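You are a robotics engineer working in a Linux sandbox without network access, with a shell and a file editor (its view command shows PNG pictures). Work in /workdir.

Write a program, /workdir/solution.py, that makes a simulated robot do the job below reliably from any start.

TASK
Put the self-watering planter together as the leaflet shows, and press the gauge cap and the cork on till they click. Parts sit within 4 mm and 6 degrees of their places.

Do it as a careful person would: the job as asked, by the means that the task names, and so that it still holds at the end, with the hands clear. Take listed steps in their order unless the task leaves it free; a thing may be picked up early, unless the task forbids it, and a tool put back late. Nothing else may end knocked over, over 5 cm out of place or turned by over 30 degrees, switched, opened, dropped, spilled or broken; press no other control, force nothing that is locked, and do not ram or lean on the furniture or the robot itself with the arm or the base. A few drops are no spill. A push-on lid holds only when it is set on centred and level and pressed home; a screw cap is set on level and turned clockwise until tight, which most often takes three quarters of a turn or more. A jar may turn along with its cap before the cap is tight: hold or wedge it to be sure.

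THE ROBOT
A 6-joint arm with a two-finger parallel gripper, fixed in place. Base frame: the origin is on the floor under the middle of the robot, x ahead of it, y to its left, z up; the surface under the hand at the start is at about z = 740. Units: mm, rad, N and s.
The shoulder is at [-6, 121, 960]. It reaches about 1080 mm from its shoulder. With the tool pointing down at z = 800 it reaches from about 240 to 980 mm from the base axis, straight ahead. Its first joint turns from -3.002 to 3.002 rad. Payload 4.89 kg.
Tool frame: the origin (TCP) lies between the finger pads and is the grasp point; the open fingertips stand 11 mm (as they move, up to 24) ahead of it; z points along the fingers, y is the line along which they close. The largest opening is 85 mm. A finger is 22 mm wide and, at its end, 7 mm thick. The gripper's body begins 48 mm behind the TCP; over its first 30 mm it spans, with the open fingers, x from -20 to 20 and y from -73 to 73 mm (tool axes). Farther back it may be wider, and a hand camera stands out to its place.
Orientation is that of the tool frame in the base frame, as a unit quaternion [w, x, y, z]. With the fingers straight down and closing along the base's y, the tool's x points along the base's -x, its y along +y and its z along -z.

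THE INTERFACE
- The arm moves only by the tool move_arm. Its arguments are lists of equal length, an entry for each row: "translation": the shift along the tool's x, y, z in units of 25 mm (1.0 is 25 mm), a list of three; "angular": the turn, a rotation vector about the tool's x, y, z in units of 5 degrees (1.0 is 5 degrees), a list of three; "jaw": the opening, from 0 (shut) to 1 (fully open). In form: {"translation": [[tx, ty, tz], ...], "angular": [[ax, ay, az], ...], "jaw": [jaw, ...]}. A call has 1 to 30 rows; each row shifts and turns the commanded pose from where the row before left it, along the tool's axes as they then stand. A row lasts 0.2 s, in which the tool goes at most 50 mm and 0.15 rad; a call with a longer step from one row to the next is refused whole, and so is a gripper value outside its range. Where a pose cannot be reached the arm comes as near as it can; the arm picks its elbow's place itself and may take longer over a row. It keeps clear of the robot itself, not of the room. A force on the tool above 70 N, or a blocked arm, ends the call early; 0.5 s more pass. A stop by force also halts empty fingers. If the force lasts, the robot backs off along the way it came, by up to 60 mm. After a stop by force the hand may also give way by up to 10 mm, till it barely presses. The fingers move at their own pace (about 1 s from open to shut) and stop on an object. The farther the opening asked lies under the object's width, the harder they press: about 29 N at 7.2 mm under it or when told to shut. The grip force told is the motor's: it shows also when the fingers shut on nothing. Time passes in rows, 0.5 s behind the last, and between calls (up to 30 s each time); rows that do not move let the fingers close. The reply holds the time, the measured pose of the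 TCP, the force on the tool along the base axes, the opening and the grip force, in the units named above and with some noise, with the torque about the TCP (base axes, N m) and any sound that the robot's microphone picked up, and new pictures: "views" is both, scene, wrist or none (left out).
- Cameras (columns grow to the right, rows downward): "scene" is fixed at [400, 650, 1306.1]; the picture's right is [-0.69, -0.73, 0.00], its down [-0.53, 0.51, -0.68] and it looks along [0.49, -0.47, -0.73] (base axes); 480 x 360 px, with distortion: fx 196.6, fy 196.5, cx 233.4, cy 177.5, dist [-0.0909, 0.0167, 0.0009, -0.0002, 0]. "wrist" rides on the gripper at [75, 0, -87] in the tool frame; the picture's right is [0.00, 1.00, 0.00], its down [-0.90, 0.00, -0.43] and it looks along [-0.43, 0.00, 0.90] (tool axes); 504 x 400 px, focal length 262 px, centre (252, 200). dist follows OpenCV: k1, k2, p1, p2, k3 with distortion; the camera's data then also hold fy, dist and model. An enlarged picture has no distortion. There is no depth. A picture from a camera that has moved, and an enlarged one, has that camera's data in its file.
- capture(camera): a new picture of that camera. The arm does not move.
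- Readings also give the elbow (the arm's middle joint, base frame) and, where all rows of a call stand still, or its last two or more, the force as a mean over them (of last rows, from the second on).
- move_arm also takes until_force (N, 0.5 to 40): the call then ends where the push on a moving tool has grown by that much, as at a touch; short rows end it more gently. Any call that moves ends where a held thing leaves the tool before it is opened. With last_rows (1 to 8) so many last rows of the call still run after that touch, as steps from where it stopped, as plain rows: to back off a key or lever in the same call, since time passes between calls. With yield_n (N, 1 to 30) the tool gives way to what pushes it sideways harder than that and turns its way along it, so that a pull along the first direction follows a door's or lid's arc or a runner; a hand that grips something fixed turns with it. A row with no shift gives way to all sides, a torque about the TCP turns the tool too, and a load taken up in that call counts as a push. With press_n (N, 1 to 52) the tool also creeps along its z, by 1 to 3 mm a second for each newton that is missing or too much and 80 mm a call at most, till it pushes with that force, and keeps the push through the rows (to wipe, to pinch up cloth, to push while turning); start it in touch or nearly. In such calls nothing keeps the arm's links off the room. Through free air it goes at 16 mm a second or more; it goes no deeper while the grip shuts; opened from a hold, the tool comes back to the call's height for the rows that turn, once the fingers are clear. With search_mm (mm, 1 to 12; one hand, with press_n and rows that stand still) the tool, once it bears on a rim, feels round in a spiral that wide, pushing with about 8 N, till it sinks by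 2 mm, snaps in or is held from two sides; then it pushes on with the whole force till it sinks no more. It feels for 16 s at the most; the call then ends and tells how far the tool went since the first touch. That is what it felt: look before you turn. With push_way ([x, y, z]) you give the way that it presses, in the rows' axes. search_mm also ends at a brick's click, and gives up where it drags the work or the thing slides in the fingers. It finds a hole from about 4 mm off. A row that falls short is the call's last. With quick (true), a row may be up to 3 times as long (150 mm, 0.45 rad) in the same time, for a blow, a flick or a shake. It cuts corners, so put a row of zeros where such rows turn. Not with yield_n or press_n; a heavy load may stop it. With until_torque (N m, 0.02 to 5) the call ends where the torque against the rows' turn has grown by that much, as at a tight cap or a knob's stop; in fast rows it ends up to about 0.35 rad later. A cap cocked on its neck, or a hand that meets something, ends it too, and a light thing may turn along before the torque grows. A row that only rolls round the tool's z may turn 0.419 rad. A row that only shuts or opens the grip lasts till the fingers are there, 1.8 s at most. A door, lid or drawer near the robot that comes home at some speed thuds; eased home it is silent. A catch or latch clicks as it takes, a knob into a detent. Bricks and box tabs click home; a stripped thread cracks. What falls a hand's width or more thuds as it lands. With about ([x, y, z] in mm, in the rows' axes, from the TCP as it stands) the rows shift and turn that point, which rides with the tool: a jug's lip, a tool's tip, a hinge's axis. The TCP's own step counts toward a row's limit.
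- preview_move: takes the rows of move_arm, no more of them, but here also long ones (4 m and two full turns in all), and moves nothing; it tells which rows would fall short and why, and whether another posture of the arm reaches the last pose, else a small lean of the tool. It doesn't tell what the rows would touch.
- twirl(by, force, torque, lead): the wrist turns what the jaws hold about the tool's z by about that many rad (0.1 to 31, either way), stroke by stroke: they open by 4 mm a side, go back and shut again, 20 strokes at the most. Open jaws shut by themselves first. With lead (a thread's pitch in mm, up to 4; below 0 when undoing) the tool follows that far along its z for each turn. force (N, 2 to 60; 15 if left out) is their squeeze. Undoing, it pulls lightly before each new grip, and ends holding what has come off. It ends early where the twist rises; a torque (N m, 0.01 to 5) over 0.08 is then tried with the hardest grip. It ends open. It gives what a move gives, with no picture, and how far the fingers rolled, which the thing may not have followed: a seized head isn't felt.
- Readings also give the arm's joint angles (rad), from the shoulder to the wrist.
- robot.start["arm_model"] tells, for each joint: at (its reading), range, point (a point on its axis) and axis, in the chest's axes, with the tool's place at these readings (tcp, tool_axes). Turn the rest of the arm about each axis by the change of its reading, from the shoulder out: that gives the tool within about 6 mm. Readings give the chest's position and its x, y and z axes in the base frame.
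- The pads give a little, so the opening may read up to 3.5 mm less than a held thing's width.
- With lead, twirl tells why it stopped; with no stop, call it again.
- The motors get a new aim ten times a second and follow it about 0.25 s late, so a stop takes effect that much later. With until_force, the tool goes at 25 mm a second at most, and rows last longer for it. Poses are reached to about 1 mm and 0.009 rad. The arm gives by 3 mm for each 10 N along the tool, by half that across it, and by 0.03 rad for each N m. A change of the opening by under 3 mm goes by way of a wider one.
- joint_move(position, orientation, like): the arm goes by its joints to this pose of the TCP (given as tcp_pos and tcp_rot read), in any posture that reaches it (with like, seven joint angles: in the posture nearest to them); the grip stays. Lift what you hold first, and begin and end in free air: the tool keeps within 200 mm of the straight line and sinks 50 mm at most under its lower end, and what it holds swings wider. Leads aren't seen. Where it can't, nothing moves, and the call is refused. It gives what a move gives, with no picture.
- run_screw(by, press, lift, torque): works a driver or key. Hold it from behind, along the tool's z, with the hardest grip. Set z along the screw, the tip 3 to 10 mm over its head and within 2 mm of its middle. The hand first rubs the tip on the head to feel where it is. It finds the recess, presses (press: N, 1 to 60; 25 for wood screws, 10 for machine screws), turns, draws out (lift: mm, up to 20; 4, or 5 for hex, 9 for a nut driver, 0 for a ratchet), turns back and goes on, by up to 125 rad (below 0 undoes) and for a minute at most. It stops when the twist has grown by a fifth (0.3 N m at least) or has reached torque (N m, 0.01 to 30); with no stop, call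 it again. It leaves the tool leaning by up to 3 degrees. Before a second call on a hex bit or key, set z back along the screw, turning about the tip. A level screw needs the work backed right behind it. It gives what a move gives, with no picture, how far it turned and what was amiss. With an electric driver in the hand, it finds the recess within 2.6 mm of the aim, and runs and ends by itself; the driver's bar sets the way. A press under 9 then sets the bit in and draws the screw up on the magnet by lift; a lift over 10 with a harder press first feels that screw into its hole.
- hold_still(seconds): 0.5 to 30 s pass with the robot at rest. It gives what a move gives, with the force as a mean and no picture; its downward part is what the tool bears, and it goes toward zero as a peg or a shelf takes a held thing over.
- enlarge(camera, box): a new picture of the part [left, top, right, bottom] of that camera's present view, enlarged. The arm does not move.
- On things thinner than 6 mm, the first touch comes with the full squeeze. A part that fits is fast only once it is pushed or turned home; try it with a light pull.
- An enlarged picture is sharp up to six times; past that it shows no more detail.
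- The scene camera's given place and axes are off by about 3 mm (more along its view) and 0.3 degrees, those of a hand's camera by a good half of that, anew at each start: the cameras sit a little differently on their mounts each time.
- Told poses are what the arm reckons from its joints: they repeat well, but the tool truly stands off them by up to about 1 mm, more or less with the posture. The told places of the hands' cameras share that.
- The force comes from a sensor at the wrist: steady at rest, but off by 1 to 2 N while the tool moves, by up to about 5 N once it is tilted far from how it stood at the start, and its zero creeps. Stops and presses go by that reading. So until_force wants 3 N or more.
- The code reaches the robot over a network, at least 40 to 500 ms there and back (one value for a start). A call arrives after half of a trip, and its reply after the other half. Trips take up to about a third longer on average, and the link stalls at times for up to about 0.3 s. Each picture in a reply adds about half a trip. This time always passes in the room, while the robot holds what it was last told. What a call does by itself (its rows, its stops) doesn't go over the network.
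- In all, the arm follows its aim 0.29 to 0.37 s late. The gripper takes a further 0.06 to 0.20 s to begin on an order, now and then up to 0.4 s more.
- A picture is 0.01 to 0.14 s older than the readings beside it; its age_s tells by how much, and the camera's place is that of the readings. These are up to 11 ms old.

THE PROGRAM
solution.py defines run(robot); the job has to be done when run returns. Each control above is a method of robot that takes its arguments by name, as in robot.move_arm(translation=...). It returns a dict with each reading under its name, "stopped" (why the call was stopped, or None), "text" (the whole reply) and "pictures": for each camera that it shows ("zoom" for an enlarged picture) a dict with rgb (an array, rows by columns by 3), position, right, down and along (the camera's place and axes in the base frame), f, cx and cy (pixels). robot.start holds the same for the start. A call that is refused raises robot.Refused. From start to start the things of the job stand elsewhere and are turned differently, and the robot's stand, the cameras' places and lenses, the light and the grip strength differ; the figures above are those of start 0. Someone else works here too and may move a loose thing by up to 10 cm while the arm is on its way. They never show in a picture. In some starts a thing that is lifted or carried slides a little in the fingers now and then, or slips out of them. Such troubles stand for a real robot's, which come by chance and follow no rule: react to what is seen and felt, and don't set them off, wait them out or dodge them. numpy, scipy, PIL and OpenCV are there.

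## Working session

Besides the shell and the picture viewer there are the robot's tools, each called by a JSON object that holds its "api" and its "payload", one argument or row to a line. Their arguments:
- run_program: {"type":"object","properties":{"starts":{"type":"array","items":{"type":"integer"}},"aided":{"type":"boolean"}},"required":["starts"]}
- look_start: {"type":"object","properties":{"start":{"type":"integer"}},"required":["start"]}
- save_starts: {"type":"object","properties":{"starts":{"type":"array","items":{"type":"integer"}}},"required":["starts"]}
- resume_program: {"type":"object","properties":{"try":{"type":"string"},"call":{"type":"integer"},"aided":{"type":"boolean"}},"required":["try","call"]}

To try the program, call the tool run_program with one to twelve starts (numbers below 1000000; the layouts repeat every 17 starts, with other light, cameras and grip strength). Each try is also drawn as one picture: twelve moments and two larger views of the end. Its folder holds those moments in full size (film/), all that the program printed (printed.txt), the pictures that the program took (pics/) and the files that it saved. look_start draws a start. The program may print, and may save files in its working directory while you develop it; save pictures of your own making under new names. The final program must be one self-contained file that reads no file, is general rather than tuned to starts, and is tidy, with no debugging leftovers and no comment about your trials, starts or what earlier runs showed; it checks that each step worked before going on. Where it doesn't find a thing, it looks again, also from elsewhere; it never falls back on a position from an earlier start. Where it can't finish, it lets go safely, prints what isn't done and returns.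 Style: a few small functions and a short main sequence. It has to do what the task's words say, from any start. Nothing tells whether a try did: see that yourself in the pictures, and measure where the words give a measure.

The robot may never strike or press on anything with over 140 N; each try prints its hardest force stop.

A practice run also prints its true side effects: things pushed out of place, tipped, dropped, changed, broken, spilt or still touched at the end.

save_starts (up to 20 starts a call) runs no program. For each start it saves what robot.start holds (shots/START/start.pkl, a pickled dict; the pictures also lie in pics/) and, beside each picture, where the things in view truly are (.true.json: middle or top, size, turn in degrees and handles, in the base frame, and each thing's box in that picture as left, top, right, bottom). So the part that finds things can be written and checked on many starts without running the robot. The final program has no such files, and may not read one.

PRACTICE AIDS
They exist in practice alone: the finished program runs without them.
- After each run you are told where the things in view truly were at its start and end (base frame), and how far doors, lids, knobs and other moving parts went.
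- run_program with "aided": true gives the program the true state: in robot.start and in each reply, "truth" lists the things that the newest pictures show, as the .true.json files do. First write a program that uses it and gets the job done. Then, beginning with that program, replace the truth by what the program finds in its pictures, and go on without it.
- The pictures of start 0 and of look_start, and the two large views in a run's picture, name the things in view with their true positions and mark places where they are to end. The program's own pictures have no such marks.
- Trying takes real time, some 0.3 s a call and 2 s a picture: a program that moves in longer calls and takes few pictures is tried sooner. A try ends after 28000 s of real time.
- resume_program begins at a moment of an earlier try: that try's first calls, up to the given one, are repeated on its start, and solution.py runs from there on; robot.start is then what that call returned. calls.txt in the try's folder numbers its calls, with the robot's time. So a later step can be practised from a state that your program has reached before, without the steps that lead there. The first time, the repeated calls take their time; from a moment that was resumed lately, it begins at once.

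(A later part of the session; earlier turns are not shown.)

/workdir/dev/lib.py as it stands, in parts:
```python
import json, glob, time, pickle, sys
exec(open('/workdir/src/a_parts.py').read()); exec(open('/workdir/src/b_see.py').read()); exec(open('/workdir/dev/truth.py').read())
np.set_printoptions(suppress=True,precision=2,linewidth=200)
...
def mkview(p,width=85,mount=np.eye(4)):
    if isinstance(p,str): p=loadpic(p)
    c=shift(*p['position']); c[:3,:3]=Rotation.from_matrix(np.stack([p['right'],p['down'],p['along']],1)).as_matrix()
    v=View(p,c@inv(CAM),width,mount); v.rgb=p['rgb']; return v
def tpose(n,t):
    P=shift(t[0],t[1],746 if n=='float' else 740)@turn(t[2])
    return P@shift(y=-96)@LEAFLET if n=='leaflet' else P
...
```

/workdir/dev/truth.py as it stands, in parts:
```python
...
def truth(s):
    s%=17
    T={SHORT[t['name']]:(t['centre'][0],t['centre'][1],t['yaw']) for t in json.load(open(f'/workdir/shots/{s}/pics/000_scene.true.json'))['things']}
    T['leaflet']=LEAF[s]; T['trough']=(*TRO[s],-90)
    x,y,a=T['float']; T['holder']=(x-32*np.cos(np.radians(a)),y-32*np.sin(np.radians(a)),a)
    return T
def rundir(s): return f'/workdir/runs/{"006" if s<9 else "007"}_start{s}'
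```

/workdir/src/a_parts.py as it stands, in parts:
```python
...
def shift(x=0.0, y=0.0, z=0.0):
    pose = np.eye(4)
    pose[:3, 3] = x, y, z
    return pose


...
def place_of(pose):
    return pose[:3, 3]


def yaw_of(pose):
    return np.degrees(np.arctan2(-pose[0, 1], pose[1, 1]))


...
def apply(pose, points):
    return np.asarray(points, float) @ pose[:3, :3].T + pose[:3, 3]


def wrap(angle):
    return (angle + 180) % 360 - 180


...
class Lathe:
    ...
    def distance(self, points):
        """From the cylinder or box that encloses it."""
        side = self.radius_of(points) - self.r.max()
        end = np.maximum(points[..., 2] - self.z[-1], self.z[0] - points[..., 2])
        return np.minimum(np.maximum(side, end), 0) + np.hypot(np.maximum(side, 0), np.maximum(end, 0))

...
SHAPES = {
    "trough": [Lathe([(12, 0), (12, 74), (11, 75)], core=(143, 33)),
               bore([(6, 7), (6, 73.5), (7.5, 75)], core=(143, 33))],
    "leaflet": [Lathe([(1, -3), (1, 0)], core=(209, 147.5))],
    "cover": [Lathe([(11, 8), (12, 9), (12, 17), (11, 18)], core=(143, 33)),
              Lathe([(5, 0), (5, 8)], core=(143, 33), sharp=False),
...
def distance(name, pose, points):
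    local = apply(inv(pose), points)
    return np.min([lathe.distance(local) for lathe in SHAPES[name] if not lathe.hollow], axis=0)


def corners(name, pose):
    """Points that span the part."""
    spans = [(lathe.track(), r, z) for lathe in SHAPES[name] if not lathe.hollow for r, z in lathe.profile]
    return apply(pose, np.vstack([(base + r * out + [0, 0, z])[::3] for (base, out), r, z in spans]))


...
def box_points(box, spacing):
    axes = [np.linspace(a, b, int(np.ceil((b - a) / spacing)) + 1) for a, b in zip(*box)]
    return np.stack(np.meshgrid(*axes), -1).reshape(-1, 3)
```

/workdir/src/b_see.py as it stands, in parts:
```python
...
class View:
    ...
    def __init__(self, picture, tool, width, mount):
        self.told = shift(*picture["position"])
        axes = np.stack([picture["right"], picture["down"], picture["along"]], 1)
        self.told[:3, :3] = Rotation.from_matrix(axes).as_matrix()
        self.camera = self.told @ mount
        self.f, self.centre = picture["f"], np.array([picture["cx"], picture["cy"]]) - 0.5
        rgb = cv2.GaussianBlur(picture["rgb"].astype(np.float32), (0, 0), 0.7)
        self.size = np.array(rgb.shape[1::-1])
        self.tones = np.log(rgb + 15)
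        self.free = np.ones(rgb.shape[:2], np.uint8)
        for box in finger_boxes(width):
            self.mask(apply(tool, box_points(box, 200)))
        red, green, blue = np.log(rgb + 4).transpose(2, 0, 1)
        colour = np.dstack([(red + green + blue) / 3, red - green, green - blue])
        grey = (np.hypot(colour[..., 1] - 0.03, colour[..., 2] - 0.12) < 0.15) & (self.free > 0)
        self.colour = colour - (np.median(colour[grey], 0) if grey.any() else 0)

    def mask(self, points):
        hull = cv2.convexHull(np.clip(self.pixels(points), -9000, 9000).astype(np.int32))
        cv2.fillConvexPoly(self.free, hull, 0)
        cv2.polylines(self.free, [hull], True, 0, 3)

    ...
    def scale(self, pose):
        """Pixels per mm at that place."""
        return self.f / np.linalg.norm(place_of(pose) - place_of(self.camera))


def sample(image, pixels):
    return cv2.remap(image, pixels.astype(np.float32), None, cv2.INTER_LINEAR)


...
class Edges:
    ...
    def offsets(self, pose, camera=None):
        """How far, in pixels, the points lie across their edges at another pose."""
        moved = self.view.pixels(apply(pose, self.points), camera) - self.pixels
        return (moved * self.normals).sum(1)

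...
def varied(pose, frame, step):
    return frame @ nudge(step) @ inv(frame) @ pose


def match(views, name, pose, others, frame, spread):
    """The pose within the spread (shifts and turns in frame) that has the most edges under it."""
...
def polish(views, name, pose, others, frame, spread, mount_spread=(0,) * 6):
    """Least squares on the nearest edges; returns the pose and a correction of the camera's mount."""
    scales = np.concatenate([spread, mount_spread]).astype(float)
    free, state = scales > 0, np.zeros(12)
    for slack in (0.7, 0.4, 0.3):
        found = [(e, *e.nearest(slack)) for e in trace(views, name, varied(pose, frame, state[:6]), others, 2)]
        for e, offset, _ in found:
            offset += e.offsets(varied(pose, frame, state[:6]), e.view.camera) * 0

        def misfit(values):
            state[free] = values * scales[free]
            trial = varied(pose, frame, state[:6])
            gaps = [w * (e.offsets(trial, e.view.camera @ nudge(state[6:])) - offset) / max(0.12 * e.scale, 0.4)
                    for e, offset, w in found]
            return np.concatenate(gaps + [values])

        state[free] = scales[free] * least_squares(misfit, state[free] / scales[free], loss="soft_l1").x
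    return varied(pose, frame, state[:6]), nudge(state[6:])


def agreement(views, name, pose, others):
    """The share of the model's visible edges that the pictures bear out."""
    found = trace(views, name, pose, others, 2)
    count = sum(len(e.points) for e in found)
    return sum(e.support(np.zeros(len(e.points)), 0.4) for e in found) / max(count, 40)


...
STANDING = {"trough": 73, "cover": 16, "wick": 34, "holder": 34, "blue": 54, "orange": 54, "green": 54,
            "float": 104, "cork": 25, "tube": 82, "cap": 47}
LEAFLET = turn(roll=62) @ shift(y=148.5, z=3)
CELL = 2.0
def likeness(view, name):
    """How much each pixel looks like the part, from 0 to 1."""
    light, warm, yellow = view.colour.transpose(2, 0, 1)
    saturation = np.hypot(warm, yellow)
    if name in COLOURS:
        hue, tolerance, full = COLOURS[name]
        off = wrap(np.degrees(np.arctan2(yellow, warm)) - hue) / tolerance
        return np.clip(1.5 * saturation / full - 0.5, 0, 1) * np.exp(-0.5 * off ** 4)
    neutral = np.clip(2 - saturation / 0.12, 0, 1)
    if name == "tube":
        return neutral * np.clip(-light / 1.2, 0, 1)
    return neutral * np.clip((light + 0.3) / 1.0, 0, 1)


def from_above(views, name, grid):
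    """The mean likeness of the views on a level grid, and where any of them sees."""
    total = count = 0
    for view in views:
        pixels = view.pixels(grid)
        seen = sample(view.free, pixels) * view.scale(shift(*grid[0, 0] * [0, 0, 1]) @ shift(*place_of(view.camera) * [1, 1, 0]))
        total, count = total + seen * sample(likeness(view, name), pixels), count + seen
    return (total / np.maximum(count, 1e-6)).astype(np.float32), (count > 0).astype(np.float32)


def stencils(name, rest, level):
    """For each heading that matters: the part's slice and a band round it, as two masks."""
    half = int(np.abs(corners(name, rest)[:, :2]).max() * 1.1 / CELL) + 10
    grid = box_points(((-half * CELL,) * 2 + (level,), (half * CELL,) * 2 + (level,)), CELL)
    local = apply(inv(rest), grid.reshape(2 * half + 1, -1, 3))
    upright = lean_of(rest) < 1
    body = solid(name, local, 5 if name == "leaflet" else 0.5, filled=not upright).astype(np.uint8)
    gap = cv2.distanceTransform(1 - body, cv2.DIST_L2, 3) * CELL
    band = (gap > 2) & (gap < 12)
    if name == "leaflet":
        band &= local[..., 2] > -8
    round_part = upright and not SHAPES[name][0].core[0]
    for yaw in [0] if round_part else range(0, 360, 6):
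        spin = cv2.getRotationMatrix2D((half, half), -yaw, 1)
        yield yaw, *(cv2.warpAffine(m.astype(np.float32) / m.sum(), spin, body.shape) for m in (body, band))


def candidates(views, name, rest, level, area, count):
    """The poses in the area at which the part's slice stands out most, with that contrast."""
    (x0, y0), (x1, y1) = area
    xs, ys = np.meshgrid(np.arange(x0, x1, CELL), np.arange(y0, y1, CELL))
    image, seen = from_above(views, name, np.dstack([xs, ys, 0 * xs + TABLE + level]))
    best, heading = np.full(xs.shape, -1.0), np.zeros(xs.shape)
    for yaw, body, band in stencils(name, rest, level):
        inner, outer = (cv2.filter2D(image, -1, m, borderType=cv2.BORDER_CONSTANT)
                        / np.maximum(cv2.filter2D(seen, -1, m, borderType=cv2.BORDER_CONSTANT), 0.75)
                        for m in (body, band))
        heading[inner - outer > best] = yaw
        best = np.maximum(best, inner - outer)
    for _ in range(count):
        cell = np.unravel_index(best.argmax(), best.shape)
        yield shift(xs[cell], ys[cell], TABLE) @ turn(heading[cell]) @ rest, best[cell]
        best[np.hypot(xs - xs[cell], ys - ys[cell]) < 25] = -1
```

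View /workdir/dev/m1.png

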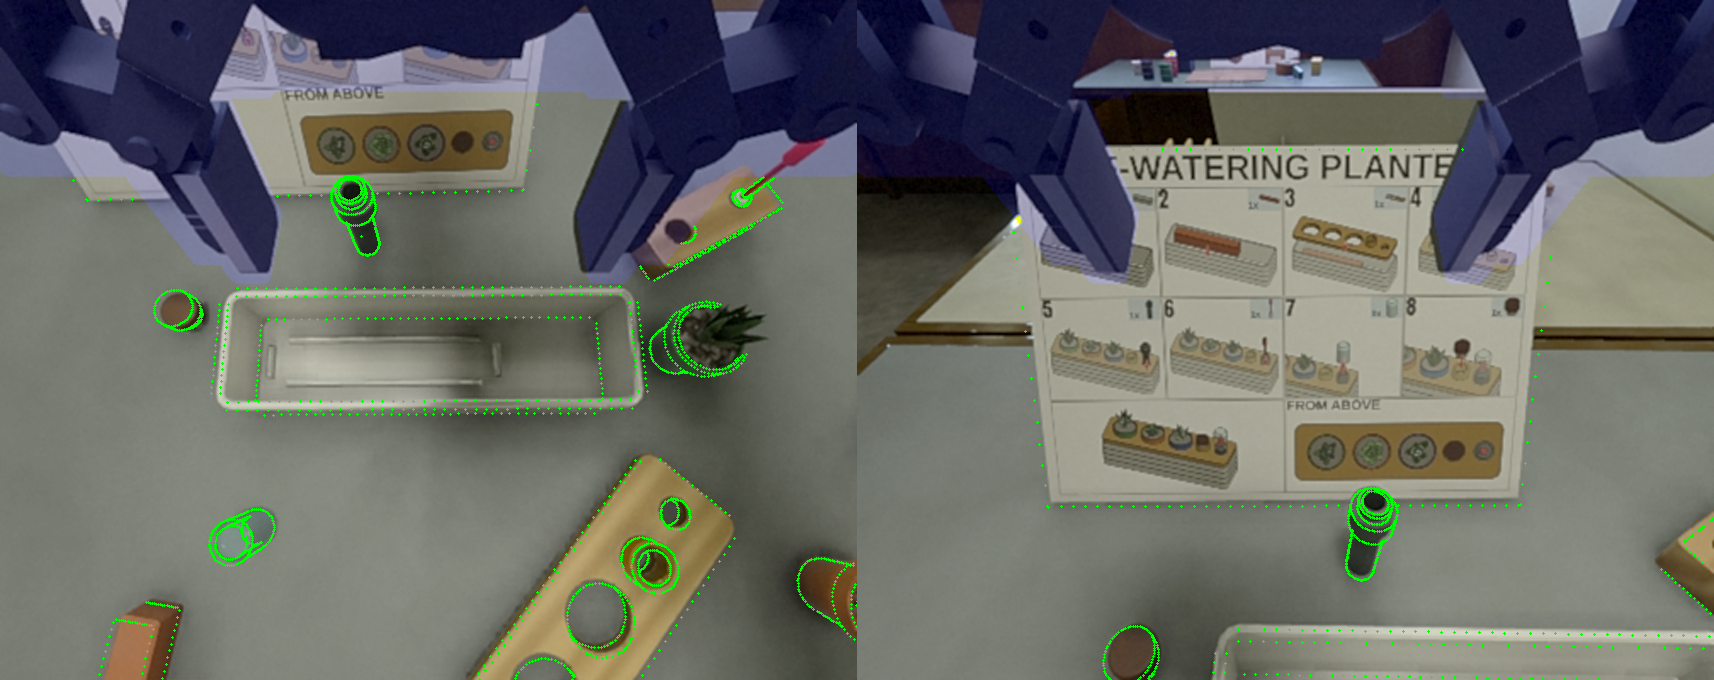

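```bash
cd /workdir; python3 - <<'E'
s=open('src/b_see.py').read()
s=s.replace("        seen = sample(view.free, pixels) * view.scale(shift(*grid[0, 0] * [0, 0, 1]) @ shift(*place_of(view.camera) * [1, 1, 0]))\n","        seen = sample(view.free, pixels) / (((grid - place_of(view.camera)) / 500) ** 2).sum(2) ** 2\n")
s=s.replace("""        for e, offset, _ in found:
            offset += e.offsets(varied(pose, frame, state[:6]), e.view.camera) * 0
""","")
s=s.replace("self.mask(apply(tool, box_points(box, 200)))","self.mask(apply(tool, box_points(np.add(box, [[-1], [1]]), 200)))")
s+='''def recognise(views, name, others, area):
    """The pose of a part that stands in the area and how well it is borne out, or None."""
    rest, level = (LEAFLET, 8) if name == "leaflet" else (np.eye(4), STANDING[name])
    rest = shift(z=6) if name == "float" else rest
    spin = 5 if SHAPES[name][0].core[0] else 0
    found = []
    for pose, contrast in candidates(views, name, rest, level, area, 4):
        if contrast > 0.08 and not clashes(name, pose, others):
            frame = shift(*place_of(pose))
            pose = match(views, name, pose, others, frame, (14, 14, 0, 0, 0, spin))
            pose, _ = polish(views, name, pose, others, frame, (3, 3, 0, 0, 0, spin))
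            found.append((agreement(views, name, pose, others), contrast, pose))
    return sorted(found, key=lambda f: -f[0] * f[1] ** 0.5)


def clashes(name, pose, others):
    points = corners(name, pose)
    points = np.vstack([points, points.mean(0)])
    return any(distance(other, at, points).min() < -8 for other, at in others.items()
               if {name, other} != {"float", "holder"})


'''
open('src/b_see.py','w').write(s)
E
cat > /tmp/d.py <<'E'
exec(open('/workdir/dev/lib.py').read())
names=['trough','leaflet','cover','wick','holder','blue','orange','green','float','cork','tube','cap']
print(names)
for s in range(int(sys.argv[1]),int(sys.argv[2])):
    T=truth(s); t0=time.time()
    views=[mkview(f) for f in sorted(glob.glob(rundir(s)+'/pics/*wrist.png'))[1:5]]
    scene={}; line=''
    for n in names:
        F=recognise(views,n,scene,((280,-360),(1120,800)))
        if not F: line+=' NONE:'+n; continue
        a,c,p=F[0]; scene[n]=p; tp=tpose(n,T[n]); e=np.linalg.norm(p[:2,3]-tp[:2,3]); ea=abs(wrap(yaw_of(p)-T[n][2]))
        if n!='cover': ea=min(ea,180-ea)
        o=[f for f in F[1:] if np.linalg.norm(f[2][:2,3]-p[:2,3])>20]
        line+=' %s%d:%d/%d(%s)'%('!!'+n if e>7 or (SHAPES[n][0].core[0] and ea>3) else '',e,a*100,c*100,'%d/%d'%(o[0][0]*100,o[0][1]*100) if o else '')
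    print(s,int(time.time()-t0),line,flush=True)
E
export OMP_NUM_THREADS=1 OPENBLAS_NUM_THREADS=1; python3 /tmp/d.py 0 9 > /tmp/o1 2>&1 & python3 /tmp/d.py 9 17 > /tmp/o2 2>&1; wait; cat /tmp/o1; tail -n +2 /tmp/o2
```

```text
['trough', 'leaflet', 'cover', 'wick', 'holder', 'blue', 'orange', 'green', 'float', 'cork', 'tube', 'cap']
0 17  0:88/40(67/25) !!leaflet130:46/43(43/45) 1:78/77(47/54) 1:86/74(58/59) 1:68/61(43/42) 0:63/78(33/9) 0:67/48(30/19) 1:63/72(26/10) 1:75/69(30/21) 1:82/85(33/49) !!tube28:28/35(27/33) 0:61/66(28/13)
1 16  1:79/42(55/25) !!leaflet124:54/65(54/61) 1:74/88(46/58) 2:75/90(62/76) 1:60/72(39/60) 1:63/69(28/9) 1:60/71(31/18) 1:50/81(30/11) 1:76/84(25/48) 2:80/88(63/48) 1:56/32(40/21) 1:54/72()
2 15  1:63/40(49/25) !!leaflet278:43/67(42/62) 1:67/75(45/53) 2:68/67(54/49) 1:53/73(46/53) 2:57/27() 1:57/71(29/20) 1:48/71(19/11) 1:61/85(38/28) 1:62/79(57/59) 2:44/36(30/45) 1:45/64(21/17)
3 15  2:74/42(53/28) !!leaflet144:32/59(31/58) 2:73/78(63/68) 1:90/78(64/54) 3:53/73(32/66) 2:64/60(19/9) 2:63/52(28/20) 2:59/70() 2:69/83(28/43) 1:74/89(49/59) 2:55/34(35/34) 1:55/72(29/60)
4 15  3:82/43(61/28) !!leaflet219:47/66(48/63) 3:82/80(45/55) 3:87/82(70/69) 4:60/76(50/53) 3:55/82(25/10) 3:63/77(39/16) 3:69/33() 3:72/84(19/45) 3:87/90(45/60) 3:54/35(22/39) 2:51/79(19/9)
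5 15  1:65/36(53/24) !!leaflet49:37/41(26/41) 1:56/74(36/50) 3:76/82(53/66) 1:44/63(50/48) 1:55/79(22/10) 0:61/61(26/19) 0:53/67() 1:67/74(34/18) 2:63/81(60/59) 2:49/29(44/23) 2:42/69(20/8)
6 15  1:70/40(54/27) !!leaflet248:28/74(26/70) 2:70/83(38/56) 2:81/86(63/62) 2:58/73(53/52) 0:52/80(30/9) 3:65/77(32/21) 3:60/69(22/11) 2:67/74(31/22) 2:65/75(57/56) 1:67/32(36/27) 2:50/76()
7 14  1:71/40(19/26) !!leaflet296:53/56(52/54) 1:71/82(47/67) 2:66/87(49/72) 2:58/72(48/56) 1:55/72(26/10) 1:57/58(34/20) 1:60/74(17/10) 1:67/85(35/37) 3:58/79(50/55) 1:49/37(20/28) 1:54/77()
8 15  1:72/41(55/28) !!leaflet565:81/46(72/46) 1:75/80(48/55) 2:85/52(40/40) !!holder345:54/56(50/62) 1:65/39() 1:78/36(34/24) 1:56/75(23/13) 1:66/84(23/40) 1:82/85(40/47) 3:60/27(38/39) 1:54/79(23/14)
9 17  3:76/44(60/28) !!leaflet137:54/73(51/70) 3:65/72(38/48) 2:78/79(47/55) 5:58/73(49/52) 5:54/77(27/9) 3:64/59(29/23) 4:57/71(29/11) 3:68/80(26/47) 3:69/78(67/43) 3:54/33(35/25) 3:50/74(31/18)
10 16  1:72/42(46/25) !!leaflet81:41/37(32/39) 2:72/76(49/49) 1:74/87(53/73) 2:52/65(50/45) 5:53/61(28/10) 2:60/70(37/21) 2:52/60() 2:65/84(33/19) 1:66/83(52/62) 1:53/27(25/32) 2:48/77()
11 15  1:67/38(52/23) !!leaflet117:64/56(64/56) 0:75/86(50/60) 1:77/76(61/62) 1:53/71(36/65) 0:53/83(23/10) 0:53/57(36/23) 0:55/71() 2:63/85(27/33) 1:63/84(34/51) 0:57/34(43/28) 1:52/72(31/13)
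12 16  2:73/39(60/25) !!leaflet70:40/43(38/43) 1:72/85(46/56) 2:70/75(49/59) 3:51/60(48/47) 0:59/70(28/9) 0:52/47(34/19) 1:58/39(30/10) 1:73/75(31/11) 2:76/90(30/51) 0:54/33(31/25) 3:61/73(33/28)
13 15  1:68/44(53/29) !!leaflet124:56/58(48/57) 2:68/81(40/55) 1:75/77(50/61) 4:51/71(33/64) 2:53/66(26/10) 2:59/23(28/20) 3:55/43() 2:72/83(25/31) 2:71/84(48/57) 2:51/28(34/19) 2:49/76()
14 15  0:77/40(55/26) !!leaflet24:57/57(55/57) 0:71/80(43/54) 0:82/64(65/51) 1:58/60(41/54) 2:58/75(24/9) 1:63/69(35/18) 2:60/72(23/10) 3:72/76(35/13) 0:76/85(48/43) !!tube600:33/51(30/42) 0:51/78()
15 16  3:85/50(55/31) !!leaflet97:34/59(31/58) 3:80/84(49/56) 3:80/77(59/60) 5:64/61(40/64) 3:60/74(27/8) 4:60/63(39/19) 4:61/76(17/10) 5:71/80(25/42) 3:70/89(66/51) 4:58/30(28/27) 4:51/74(19/14)
16 15  1:82/47(58/28) !!leaflet215:54/68(51/68) 1:83/78(47/54) 1:85/59(57/43) 1:56/75(38/65) 0:62/62(30/9) 3:54/73(35/21) 2:57/57(38/10) 1:65/78(32/16) 1:71/84(48/46) 1:63/43(38/24) 1:52/79(19/14)
```

```bash
cd /workdir; python3 - <<'E'
s=open('src/b_see.py').read()
a=s.index("def from_above"); b=s.index("def stencils")
s=s[:a]+'''def cells(area, level):
    (x0, y0), (x1, y1) = area
    xs, ys = np.meshgrid(np.arange(x0, x1, CELL), np.arange(y0, y1, CELL))
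    return np.dstack([xs, ys, 0 * xs + TABLE + level])


def from_above(views, name, grid, others):
    """The views' mean likeness on a level grid, and where any of them sees it."""
    total = count = 0
    for view in views:
        free = view.free.copy()
        for other, pose in others.items():
            points = corners(other, pose)
            if other not in CLEAR and points[:, 2].max() > grid[0, 0, 2]:
                view.mask(free, np.maximum(points, [-np.inf, -np.inf, grid[0, 0, 2]]))
        pixels = view.pixels(grid)
        weight = sample(free, pixels) / (((grid - place_of(view.camera)) / 500) ** 2).sum(2) ** 2
        total, count = total + weight * sample(likeness(view, name), pixels), count + weight
    return (total / np.maximum(count, 1e-6)).astype(np.float32), (count > 0).astype(np.float32)


def table_outline(views, area):
    """The convex outline of the grey table top."""
    grid = cells(area, 0)
    grey = (from_above(views, "table", grid, {})[0] > 0.6).astype(np.uint8)
    _, labels, stats, _ = cv2.connectedComponentsWithStats(cv2.erode(grey, np.ones((7, 7), np.uint8)))
    top = labels == 1 + stats[1:, cv2.CC_STAT_AREA].argmax()
    return cv2.convexHull(grid[top][:, :2].astype(np.float32))[:, 0]


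'''+s[b:]
s=s.replace('''def candidates(views, name, rest, level, area, count):''','''def candidates(views, name, rest, level, others, table, area, count):''')
s=s.replace('''    (x0, y0), (x1, y1) = area
    xs, ys = np.meshgrid(np.arange(x0, x1, CELL), np.arange(y0, y1, CELL))
    image, seen = from_above(views, name, np.dstack([xs, ys, 0 * xs + TABLE + level]))
''','''    grid = cells(area, level)
    xs, ys = grid[..., 0], grid[..., 1]
    image, seen = from_above(views, name, grid, others)
    seen *= cv2.fillConvexPoly(0 * seen, ((table - area[0]) / CELL).astype(np.int32), 1)
    image *= seen
''')
s=s.replace('''        inner, outer = (cv2.filter2D(image, -1, m, borderType=cv2.BORDER_CONSTANT)
                        / np.maximum(cv2.filter2D(seen, -1, m, borderType=cv2.BORDER_CONSTANT), 0.75)
                        for m in (body, band))
        heading[inner - outer > best] = yaw
        best = np.maximum(best, inner - outer)
''','''        (inner, inner_seen), (outer, outer_seen) = (
            [cv2.filter2D(layer, -1, m, borderType=cv2.BORDER_CONSTANT) for layer in (image, seen)]
            for m in (body, band))
        contrast = (inner / (inner_seen + 0.01) - outer / (outer_seen + 0.01)) * np.minimum(inner_seen, 2 * outer_seen)
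        heading[contrast > best] = yaw
        best = np.maximum(best, contrast)
''')
s=s.replace("def recognise(views, name, others, area):","def recognise(views, name, others, table, area):").replace("candidates(views, name, rest, level, area, 4)","candidates(views, name, rest, level, others, table, area, 4)")
s=s.replace('''    def mask(self, points):''','''    def mask(self, image, points):''').replace("cv2.fillConvexPoly(self.free, hull, 0)\n        cv2.polylines(self.free,","cv2.fillConvexPoly(image, hull, 0)\n        cv2.polylines(image,").replace("self.mask(apply(","self.mask(self.free, apply(")
s=s.replace('''    if name == "tube":
''','''    if name == "table":
        return (saturation < 0.07) * (light > -0.9).astype(np.float32)
    if name == "tube":
''')
s=s.replace("filled=not upright)","filled=not upright or name == \"tube\")").replace('"tube": 82','"tube": 78')
open('src/b_see.py','w').write(s)
s=open('/tmp/d.py').read()
s=s.replace("    scene={}; line=''","    area=np.array(((280,-400),(1150,850))); table=table_outline(views,area); scene={}; line=''; ims=[]").replace("recognise(views,n,scene,((280,-360),(1120,800)))","recognise(views,n,scene,table,area)")
s+='''    g=cells(area,0); im=np.dstack([from_above(views,n,g,{})[0] for n in ('table','leaflet','leaflet')])*255; im=im.astype(np.uint8)
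    cv2.polylines(im,[((table-area[0])/CELL).astype(np.int32)],True,(0,0,255),2); cv2.imwrite(f'/tmp/t{s}.png',im)
'''
open('/tmp/d.py','w').write(s)
E
export OMP_NUM_THREADS=1 OPENBLAS_NUM_THREADS=1; python3 /tmp/d.py 0 9 > /tmp/o1 2>&1 & python3 /tmp/d.py 9 17 > /tmp/o2 2>&1; wait; cat /tmp/o1 /tmp/o2 | awk '{print $1,$2,$4,$7,$12,$13,$14}'; grep -oh '!![a-z0-9]*\|NONE:[a-z]*' /tmp/o1 /tmp/o2 | tr '\n' ' '; python3 -c "
import cv2,numpy as np
I=[cv2.resize(cv2.imread(f'/tmp/t{s}.png'),None,fx=.55,fy=.55) for s in (0,2,3,6,8,9,10,11,13,14,15,16)]
cv2.imwrite('/workdir/dev/m1.png',np.vstack([np.hstack(I[:6]),np.hstack(I[6:])]))"
```

```text
['trough', 'leaflet', 'wick', 'orange', 'cap']  
0 17 !!leaflet91:47/36(46/36) 1:68/61(43/42) 1:82/84(36/23) 1:58/31(28/40) 0:60/65(28/15)
1 16 2:85/38(59/33) 1:60/71(34/47) 2:80/87(43/16) 1:55/35(43/21) 1:54/72(54/9)
2 17 !!leaflet137:45/30(38/29) 1:53/72(44/54) 2:60/82(52/40) 2:44/39(30/54) 1:45/64(21/17)
3 16 3:88/26(62/25) 3:53/73(37/51) 1:74/88(39/15) !!tube31:29/59(35/33) 1:55/72(29/59)
4 16 !!leaflet11:70/26(42/28) 4:60/75(44/52) 3:87/89(39/13) 3:54/41(29/31) 2:51/78(23/10)
5 16 2:84/32(76/30) 1:44/62(38/45) 2:63/81(43/16) 3:50/33(38/25) 2:42/69(28/9)
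6 16 !!leaflet201:41/32(35/30) 2:58/73(53/51) 2:65/74(45/25) 1:67/35(36/31) 2:50/75()
7 16 1:76/31(61/30) 2:58/71(35/52) 3:58/78(50/13) 1:46/42(39/25) 1:54/77()
8 16 5:77/28(29/24) 1:50/61(34/47) 1:82/88(37/21) 2:59/33(39/36) 1:54/78(26/13)
['trough', 'leaflet', 'wick', 'orange', 'cap']  
9 16 !!leaflet149:40/31(39/33) 5:58/73(55/57) 3:68/82(36/25) !!tube19:27/46(25/25) 3:50/73(18/13)
10 17 !!leaflet81:41/30(37/29) 2:52/64(48/44) 1:66/82(38/17) 2:54/25(25/37) 2:48/76(48/21)
11 16 4:77/31(66/29) 1:53/70(42/51) 1:63/83() 0:54/38(33/28) 1:52/71(31/14)
12 17 !!leaflet134:48/31(49/29) 3:51/59(50/46) 2:76/89(42/26) 0:53/37(31/24) 3:61/72(33/28)
13 15 !!leaflet408:49/36(48/36) 4:51/71(51/51) 2:71/83(38/20) 2:51/33(30/25) 2:49/75()
14 17 5:72/37(63/34) 1:58/59(43/38) 0:76/84(38/15) 1:62/33(30/41) 0:51/77(28/14)
15 17 !!leaflet8:76/28(54/28) 5:64/60(37/45) 3:70/88(56/16) 4:58/30(25/38) 4:51/73(19/14)
16 17 5:76/37(51/34) 1:56/76(40/54) 1:71/83(62/17) 1:63/46(35/29) 1:52/81(20/10)
!!leaflet91 !!leaflet137 !!tube31 !!leaflet11 !!leaflet201 !!leaflet149 !!tube19 !!leaflet81 !!leaflet134 !!leaflet408 !!leaflet8 
```

View /workdir/dev/m1.png

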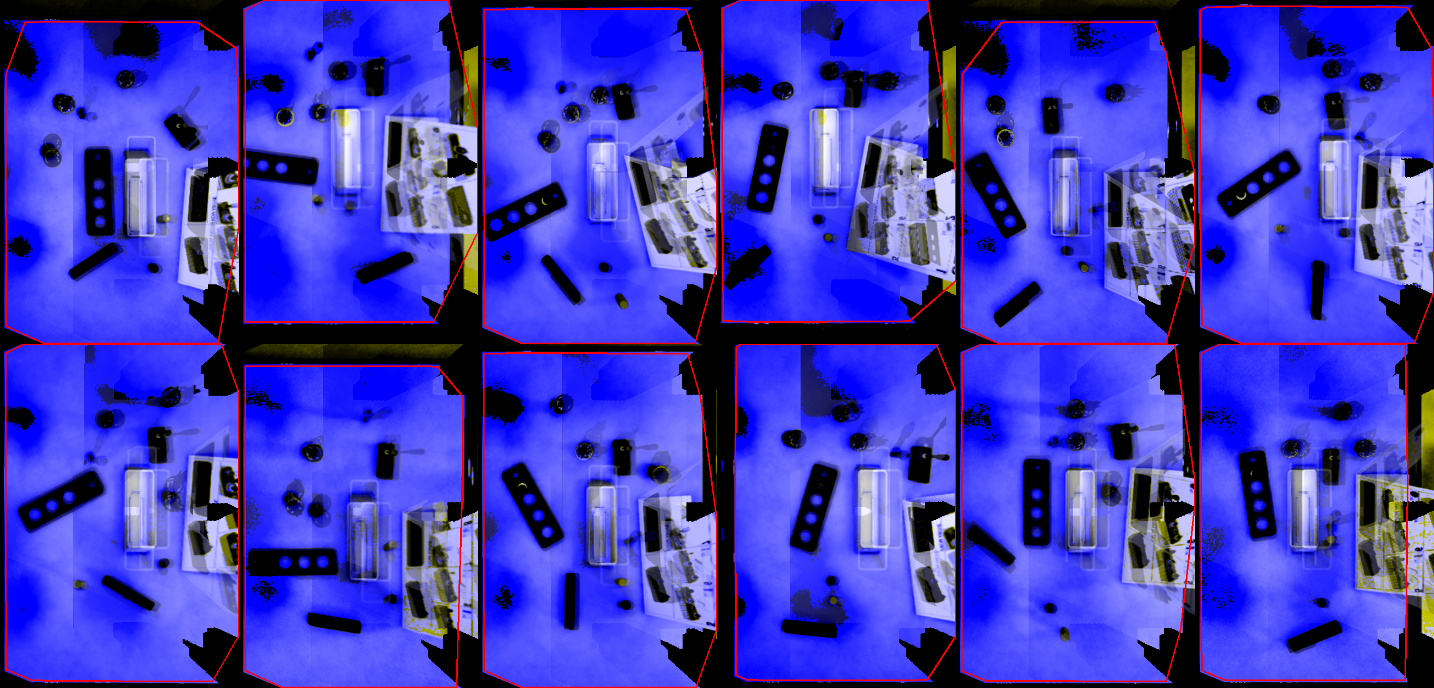

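```bash
cd /workdir; ls; ls src dev runs; wc src/*
```

```text
dev
pics
runs
shots
solution.py
src
start0
dev:
base.py
leaf.png
lib.py
m1.png
m2.png
meas.py
mont.py
s_a.png
s_b.png
truth.py

runs:
002_start3
003_start3
004_start3
005_start3
006_start0
006_start1
006_start2
006_start3
006_start4
006_start5
006_start6
006_start7
006_start8
007_start10
007_start11
007_start12
007_start13
007_start14
007_start15
007_start16
007_start9
008_start4

src:
a_parts.py
b_see.py
  221  1175  8768 src/a_parts.py
  282  1823 14467 src/b_see.py
  503  2998 23235 total
```

```bash
cd /workdir; cat src/a_parts.py
```

```text
"""Puts the self-watering planter together in the leaflet's order.

Each part is found in the hand camera's pictures by its colour and outline, gripped,
measured again in the fingers, lowered into its place by touch and checked there.
Lengths are in mm, angles in degrees, poses are 4 x 4 matrices in the base frame.
"""
from dataclasses import dataclass

import cv2
import numpy as np
from scipy.optimize import least_squares
from scipy.spatial.transform import Rotation

TABLE = 740.0


class Trouble(Exception):
    """A step did not work out."""


# ---------------------------------------------------------------- poses

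def shift(x=0.0, y=0.0, z=0.0):
    pose = np.eye(4)
    pose[:3, 3] = x, y, z
    return pose


def turn(yaw=0.0, pitch=0.0, roll=0.0):
    pose = np.eye(4)
    pose[:3, :3] = Rotation.from_euler("ZYX", [yaw, pitch, roll], degrees=True).as_matrix()
    return pose


def nudge(step):
    """The pose for three shifts and a rotation vector."""
    pose = shift(*step[:3])
    pose[:3, :3] = Rotation.from_rotvec(step[3:], degrees=True).as_matrix()
    return pose


def place_of(pose):
    return pose[:3, 3]


def yaw_of(pose):
    return np.degrees(np.arctan2(-pose[0, 1], pose[1, 1]))


def lean_of(pose):
    return np.degrees(np.arccos(np.clip(pose[2, 2], -1, 1)))


def apply(pose, points):
    return np.asarray(points, float) @ pose[:3, :3].T + pose[:3, 3]


def wrap(angle):
    return (angle + 180) % 360 - 180


inv = np.linalg.inv


# ---------------------------------------------------------------- the parts' shapes

@dataclass
class Lathe:
    """A profile of (radius, height) pairs, swept round a point or round a core rectangle."""
    profile: list
    core: tuple = (0, 0)
    x: float = 0
    hollow: bool = False
    sharp: bool = True

    def __post_init__(self):
        self.r, self.z = np.array(self.profile, float).T

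    def radius_of(self, points):
        dx = np.abs(points[..., 0] - self.x) - self.core[0]
        dy = np.abs(points[..., 1]) - self.core[1]
        return np.hypot(np.maximum(dx, 0), np.maximum(dy, 0))

    def contains(self, points, grow):
        z = points[..., 2]
        within = self.radius_of(points) < np.interp(z, self.z, self.r) + grow
        return within & (z > self.z[0] - grow) & (z < self.z[-1] + grow)

    def distance(self, points):
        """From the cylinder or box that encloses it."""
        side = self.radius_of(points) - self.r.max()
        end = np.maximum(points[..., 2] - self.z[-1], self.z[0] - points[..., 2])
        return np.minimum(np.maximum(side, end), 0) + np.hypot(np.maximum(side, 0), np.maximum(end, 0))

    def track(self):
        """Points round the core, and the outward direction at each."""
        hx, hy = self.core
        if not hx:
            angle = np.linspace(0, 2 * np.pi, int(np.clip(4 * self.r.max(), 24, 64)), endpoint=False)
            out = np.stack([np.cos(angle), np.sin(angle), 0 * angle], 1)
            return 0 * out + [self.x, 0, 0], out
        rows = [(x, s * hy, 0, 0, s, 0) for s in (1, -1) for x in np.linspace(-hx, hx, 40)]
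        rows += [(s * hx, y, 0, s, 0, 0) for s in (1, -1) for y in np.linspace(-hy, hy, 16)]
        return np.hsplit(np.array(rows, float), 2)

    def faces(self):
        """The outward (radial, upward) normals of the underside, each wall and the top."""
        walls = np.stack([np.diff(self.z), -np.diff(self.r)], 1) * (-1 if self.hollow else 1)
        return np.vstack([[0, -1], walls / np.linalg.norm(walls, axis=1)[:, None], [0, 1]])

    def rims(self, eye):
        """Points and tangents of the level edges that stand out when seen from eye."""
        base, out = self.track()
        faces = self.faces()
        for r, z, pair in zip(self.r, self.z, zip(faces, faces[1:])):
            points = base + r * out + [0, 0, z]
            ray = eye - points
            lower, upper = (n[0] * (ray * out).sum(1) + n[1] * ray[:, 2] > 0 for n in pair)
            crease = pair[0] @ pair[1] < 0.9 and min(abs(pair[0][1]), abs(pair[1][1])) < 0.3
            shows = (lower | upper) if crease else (lower != upper)
            yield points[shows], np.cross([0, 0, 1], out[shows])

    def flanks(self, eye):
        """Points and tangents of a round wall's outline as seen from eye."""
        away, bearing = np.hypot(eye[0] - self.x, eye[1]), np.arctan2(eye[1], eye[0] - self.x)
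        for (r0, z0), (r1, z1) in zip(self.profile, self.profile[1:]):
            if self.core[0] or z1 - z0 < 5:
                continue
            cosine = (r0 + (r1 - r0) * (eye[2] - z0) / (z1 - z0)) / max(away, 1e-6)
            if abs(cosine) < 0.9:
                for angle in bearing + np.arccos(cosine) * np.array([1, -1]):
                    ends = np.array([[self.x + r * np.cos(angle), r * np.sin(angle), z]
                                     for r, z in ((r0, z0), (r1, z1))])
                    points = np.linspace(*ends, int((z1 - z0) / 2) + 2)[1:-1]
                    yield points, 0 * points + (ends[1] - ends[0]) / (z1 - z0)


def bore(profile, **where):
    return Lathe(profile, hollow=True, **where)


def pot(height):
    return [Lathe([(20.5, 0), (24, 40.5), (28.5, 40.5), (28.5, 55), (27.6, 56)]),
            bore([(25.5, 52), (25.5, 56)]),
            Lathe([(8, 56.5), (20, 68), (17, height - 12), (5, height)], sharp=False)]


SHAPES = {
    "trough": [Lathe([(12, 0), (12, 74), (11, 75)], core=(143, 33)),
               bore([(6, 7), (6, 73.5), (7.5, 75)], core=(143, 33))],
    "leaflet": [Lathe([(1, -3), (1, 0)], core=(209, 147.5))],
    "cover": [Lathe([(11, 8), (12, 9), (12, 17), (11, 18)], core=(143, 33)),
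              Lathe([(5, 0), (5, 8)], core=(143, 33), sharp=False),
              Lathe([(17, 18), (17, 36)], x=83), bore([(12, 0), (12, 35), (13, 36)], x=83),
              *(bore([(25.5, 0), (25.5, 16.5), (27, 18)], x=x) for x in (-108, -40, 28)),
              bore([(11.5, 0), (11.5, 16.5), (13, 18)], x=128)],
    "wick": [Lathe([(2, 1), (2, 35), (0.2, 37)], core=(93, 13))],
    "holder": [Lathe([(4, 0), (4, 35), (3, 36)], core=(56, 20.5)),
               bore([(8, 6), (8, 35), (9, 36)], x=32), bore([(12, 6), (12, 35), (13, 36)], x=-32)],
    "blue": pot(99), "orange": pot(83), "green": pot(110),
    "float": [Lathe([(6, 0), (7, 1), (7, 31), (2.8, 34), (2.8, 83), (6.5, 87), (6.5, 111.5), (5, 114)])],
    "cork": [Lathe([(10, 0), (11.6, 2), (11.6, 13), (16, 13), (16, 27.5), (14.5, 29)])],
    "tube": [Lathe([(10, 0), (11, 1), (11, 70), (15.5, 70), (15.5, 88), (11, 88), (11, 96)]),
             bore([(8.5, 4), (8.5, 96)])],
    "cap": [Lathe([(15.5, 0), (15.5, 46), (12, 51)]), bore([(11.4, 0), (11.4, 46)])],
}
CLEAR = ("cap",)


def solid(name, points, grow=0.0, filled=False):
    """Which points, given in the part's frame, lie in its material."""
    inside = np.zeros(points.shape[:-1], bool)
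    for lathe in SHAPES[name]:
        if not lathe.hollow:
            inside |= lathe.contains(points, grow)
        elif not filled:
            inside &= ~lathe.contains(points, -grow)
    return inside


def distance(name, pose, points):
    local = apply(inv(pose), points)
    return np.min([lathe.distance(local) for lathe in SHAPES[name] if not lathe.hollow], axis=0)


def corners(name, pose):
    """Points that span the part."""
    spans = [(lathe.track(), r, z) for lathe in SHAPES[name] if not lathe.hollow for r, z in lathe.profile]
    return apply(pose, np.vstack([(base + r * out + [0, 0, z])[::3] for (base, out), r, z in spans]))


# ---------------------------------------------------------------- the hand's shape

def tip_lead(width):
    """How far the fingertips stand ahead of the TCP."""
    return np.interp(width, [0, 30, 56, 70, 85], [24, 23, 19.5, 16, 11])


def finger_boxes(width):
    """The fingers and the palm, as (low corner, high corner) in the tool frame."""
    tip, pad = tip_lead(width), width / 2
    knuckle = np.interp(width, [0, 30, 85], [63, 69, 74])
    side = [((-11, pad, tip - 8), (11, pad + 8, tip)),
            ((-11, pad, tip - 40), (11, pad + 14, tip - 8)),
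            ((-15, pad, tip - 58), (15, pad + 31, tip - 40)),
            ((-20, 0, -75), (20, max(pad + 31, (pad + 31 + knuckle) / 2), max(tip - 58, -48))),
            ((-20, 0, -105), (20, knuckle, -58))]
    side[3] = ((-20, pad / 2, -75), side[3][1])
    mirrored = [((a[0], -b[1], a[2]), (b[0], -a[1], b[2])) for a, b in side]
    return side + mirrored + [((-20, -40, -105), (20, 40, -48))]


BODY_BOXES = [((-40, -40, -200), (40, 40, -85)), ((-66, -16, -140), (-35, 16, -75)),
              ((40, -15, -130), (102, 15, -70))]


def box_points(box, spacing):
    axes = [np.linspace(a, b, int(np.ceil((b - a) / spacing)) + 1) for a, b in zip(*box)]
    return np.stack(np.meshgrid(*axes), -1).reshape(-1, 3)
```

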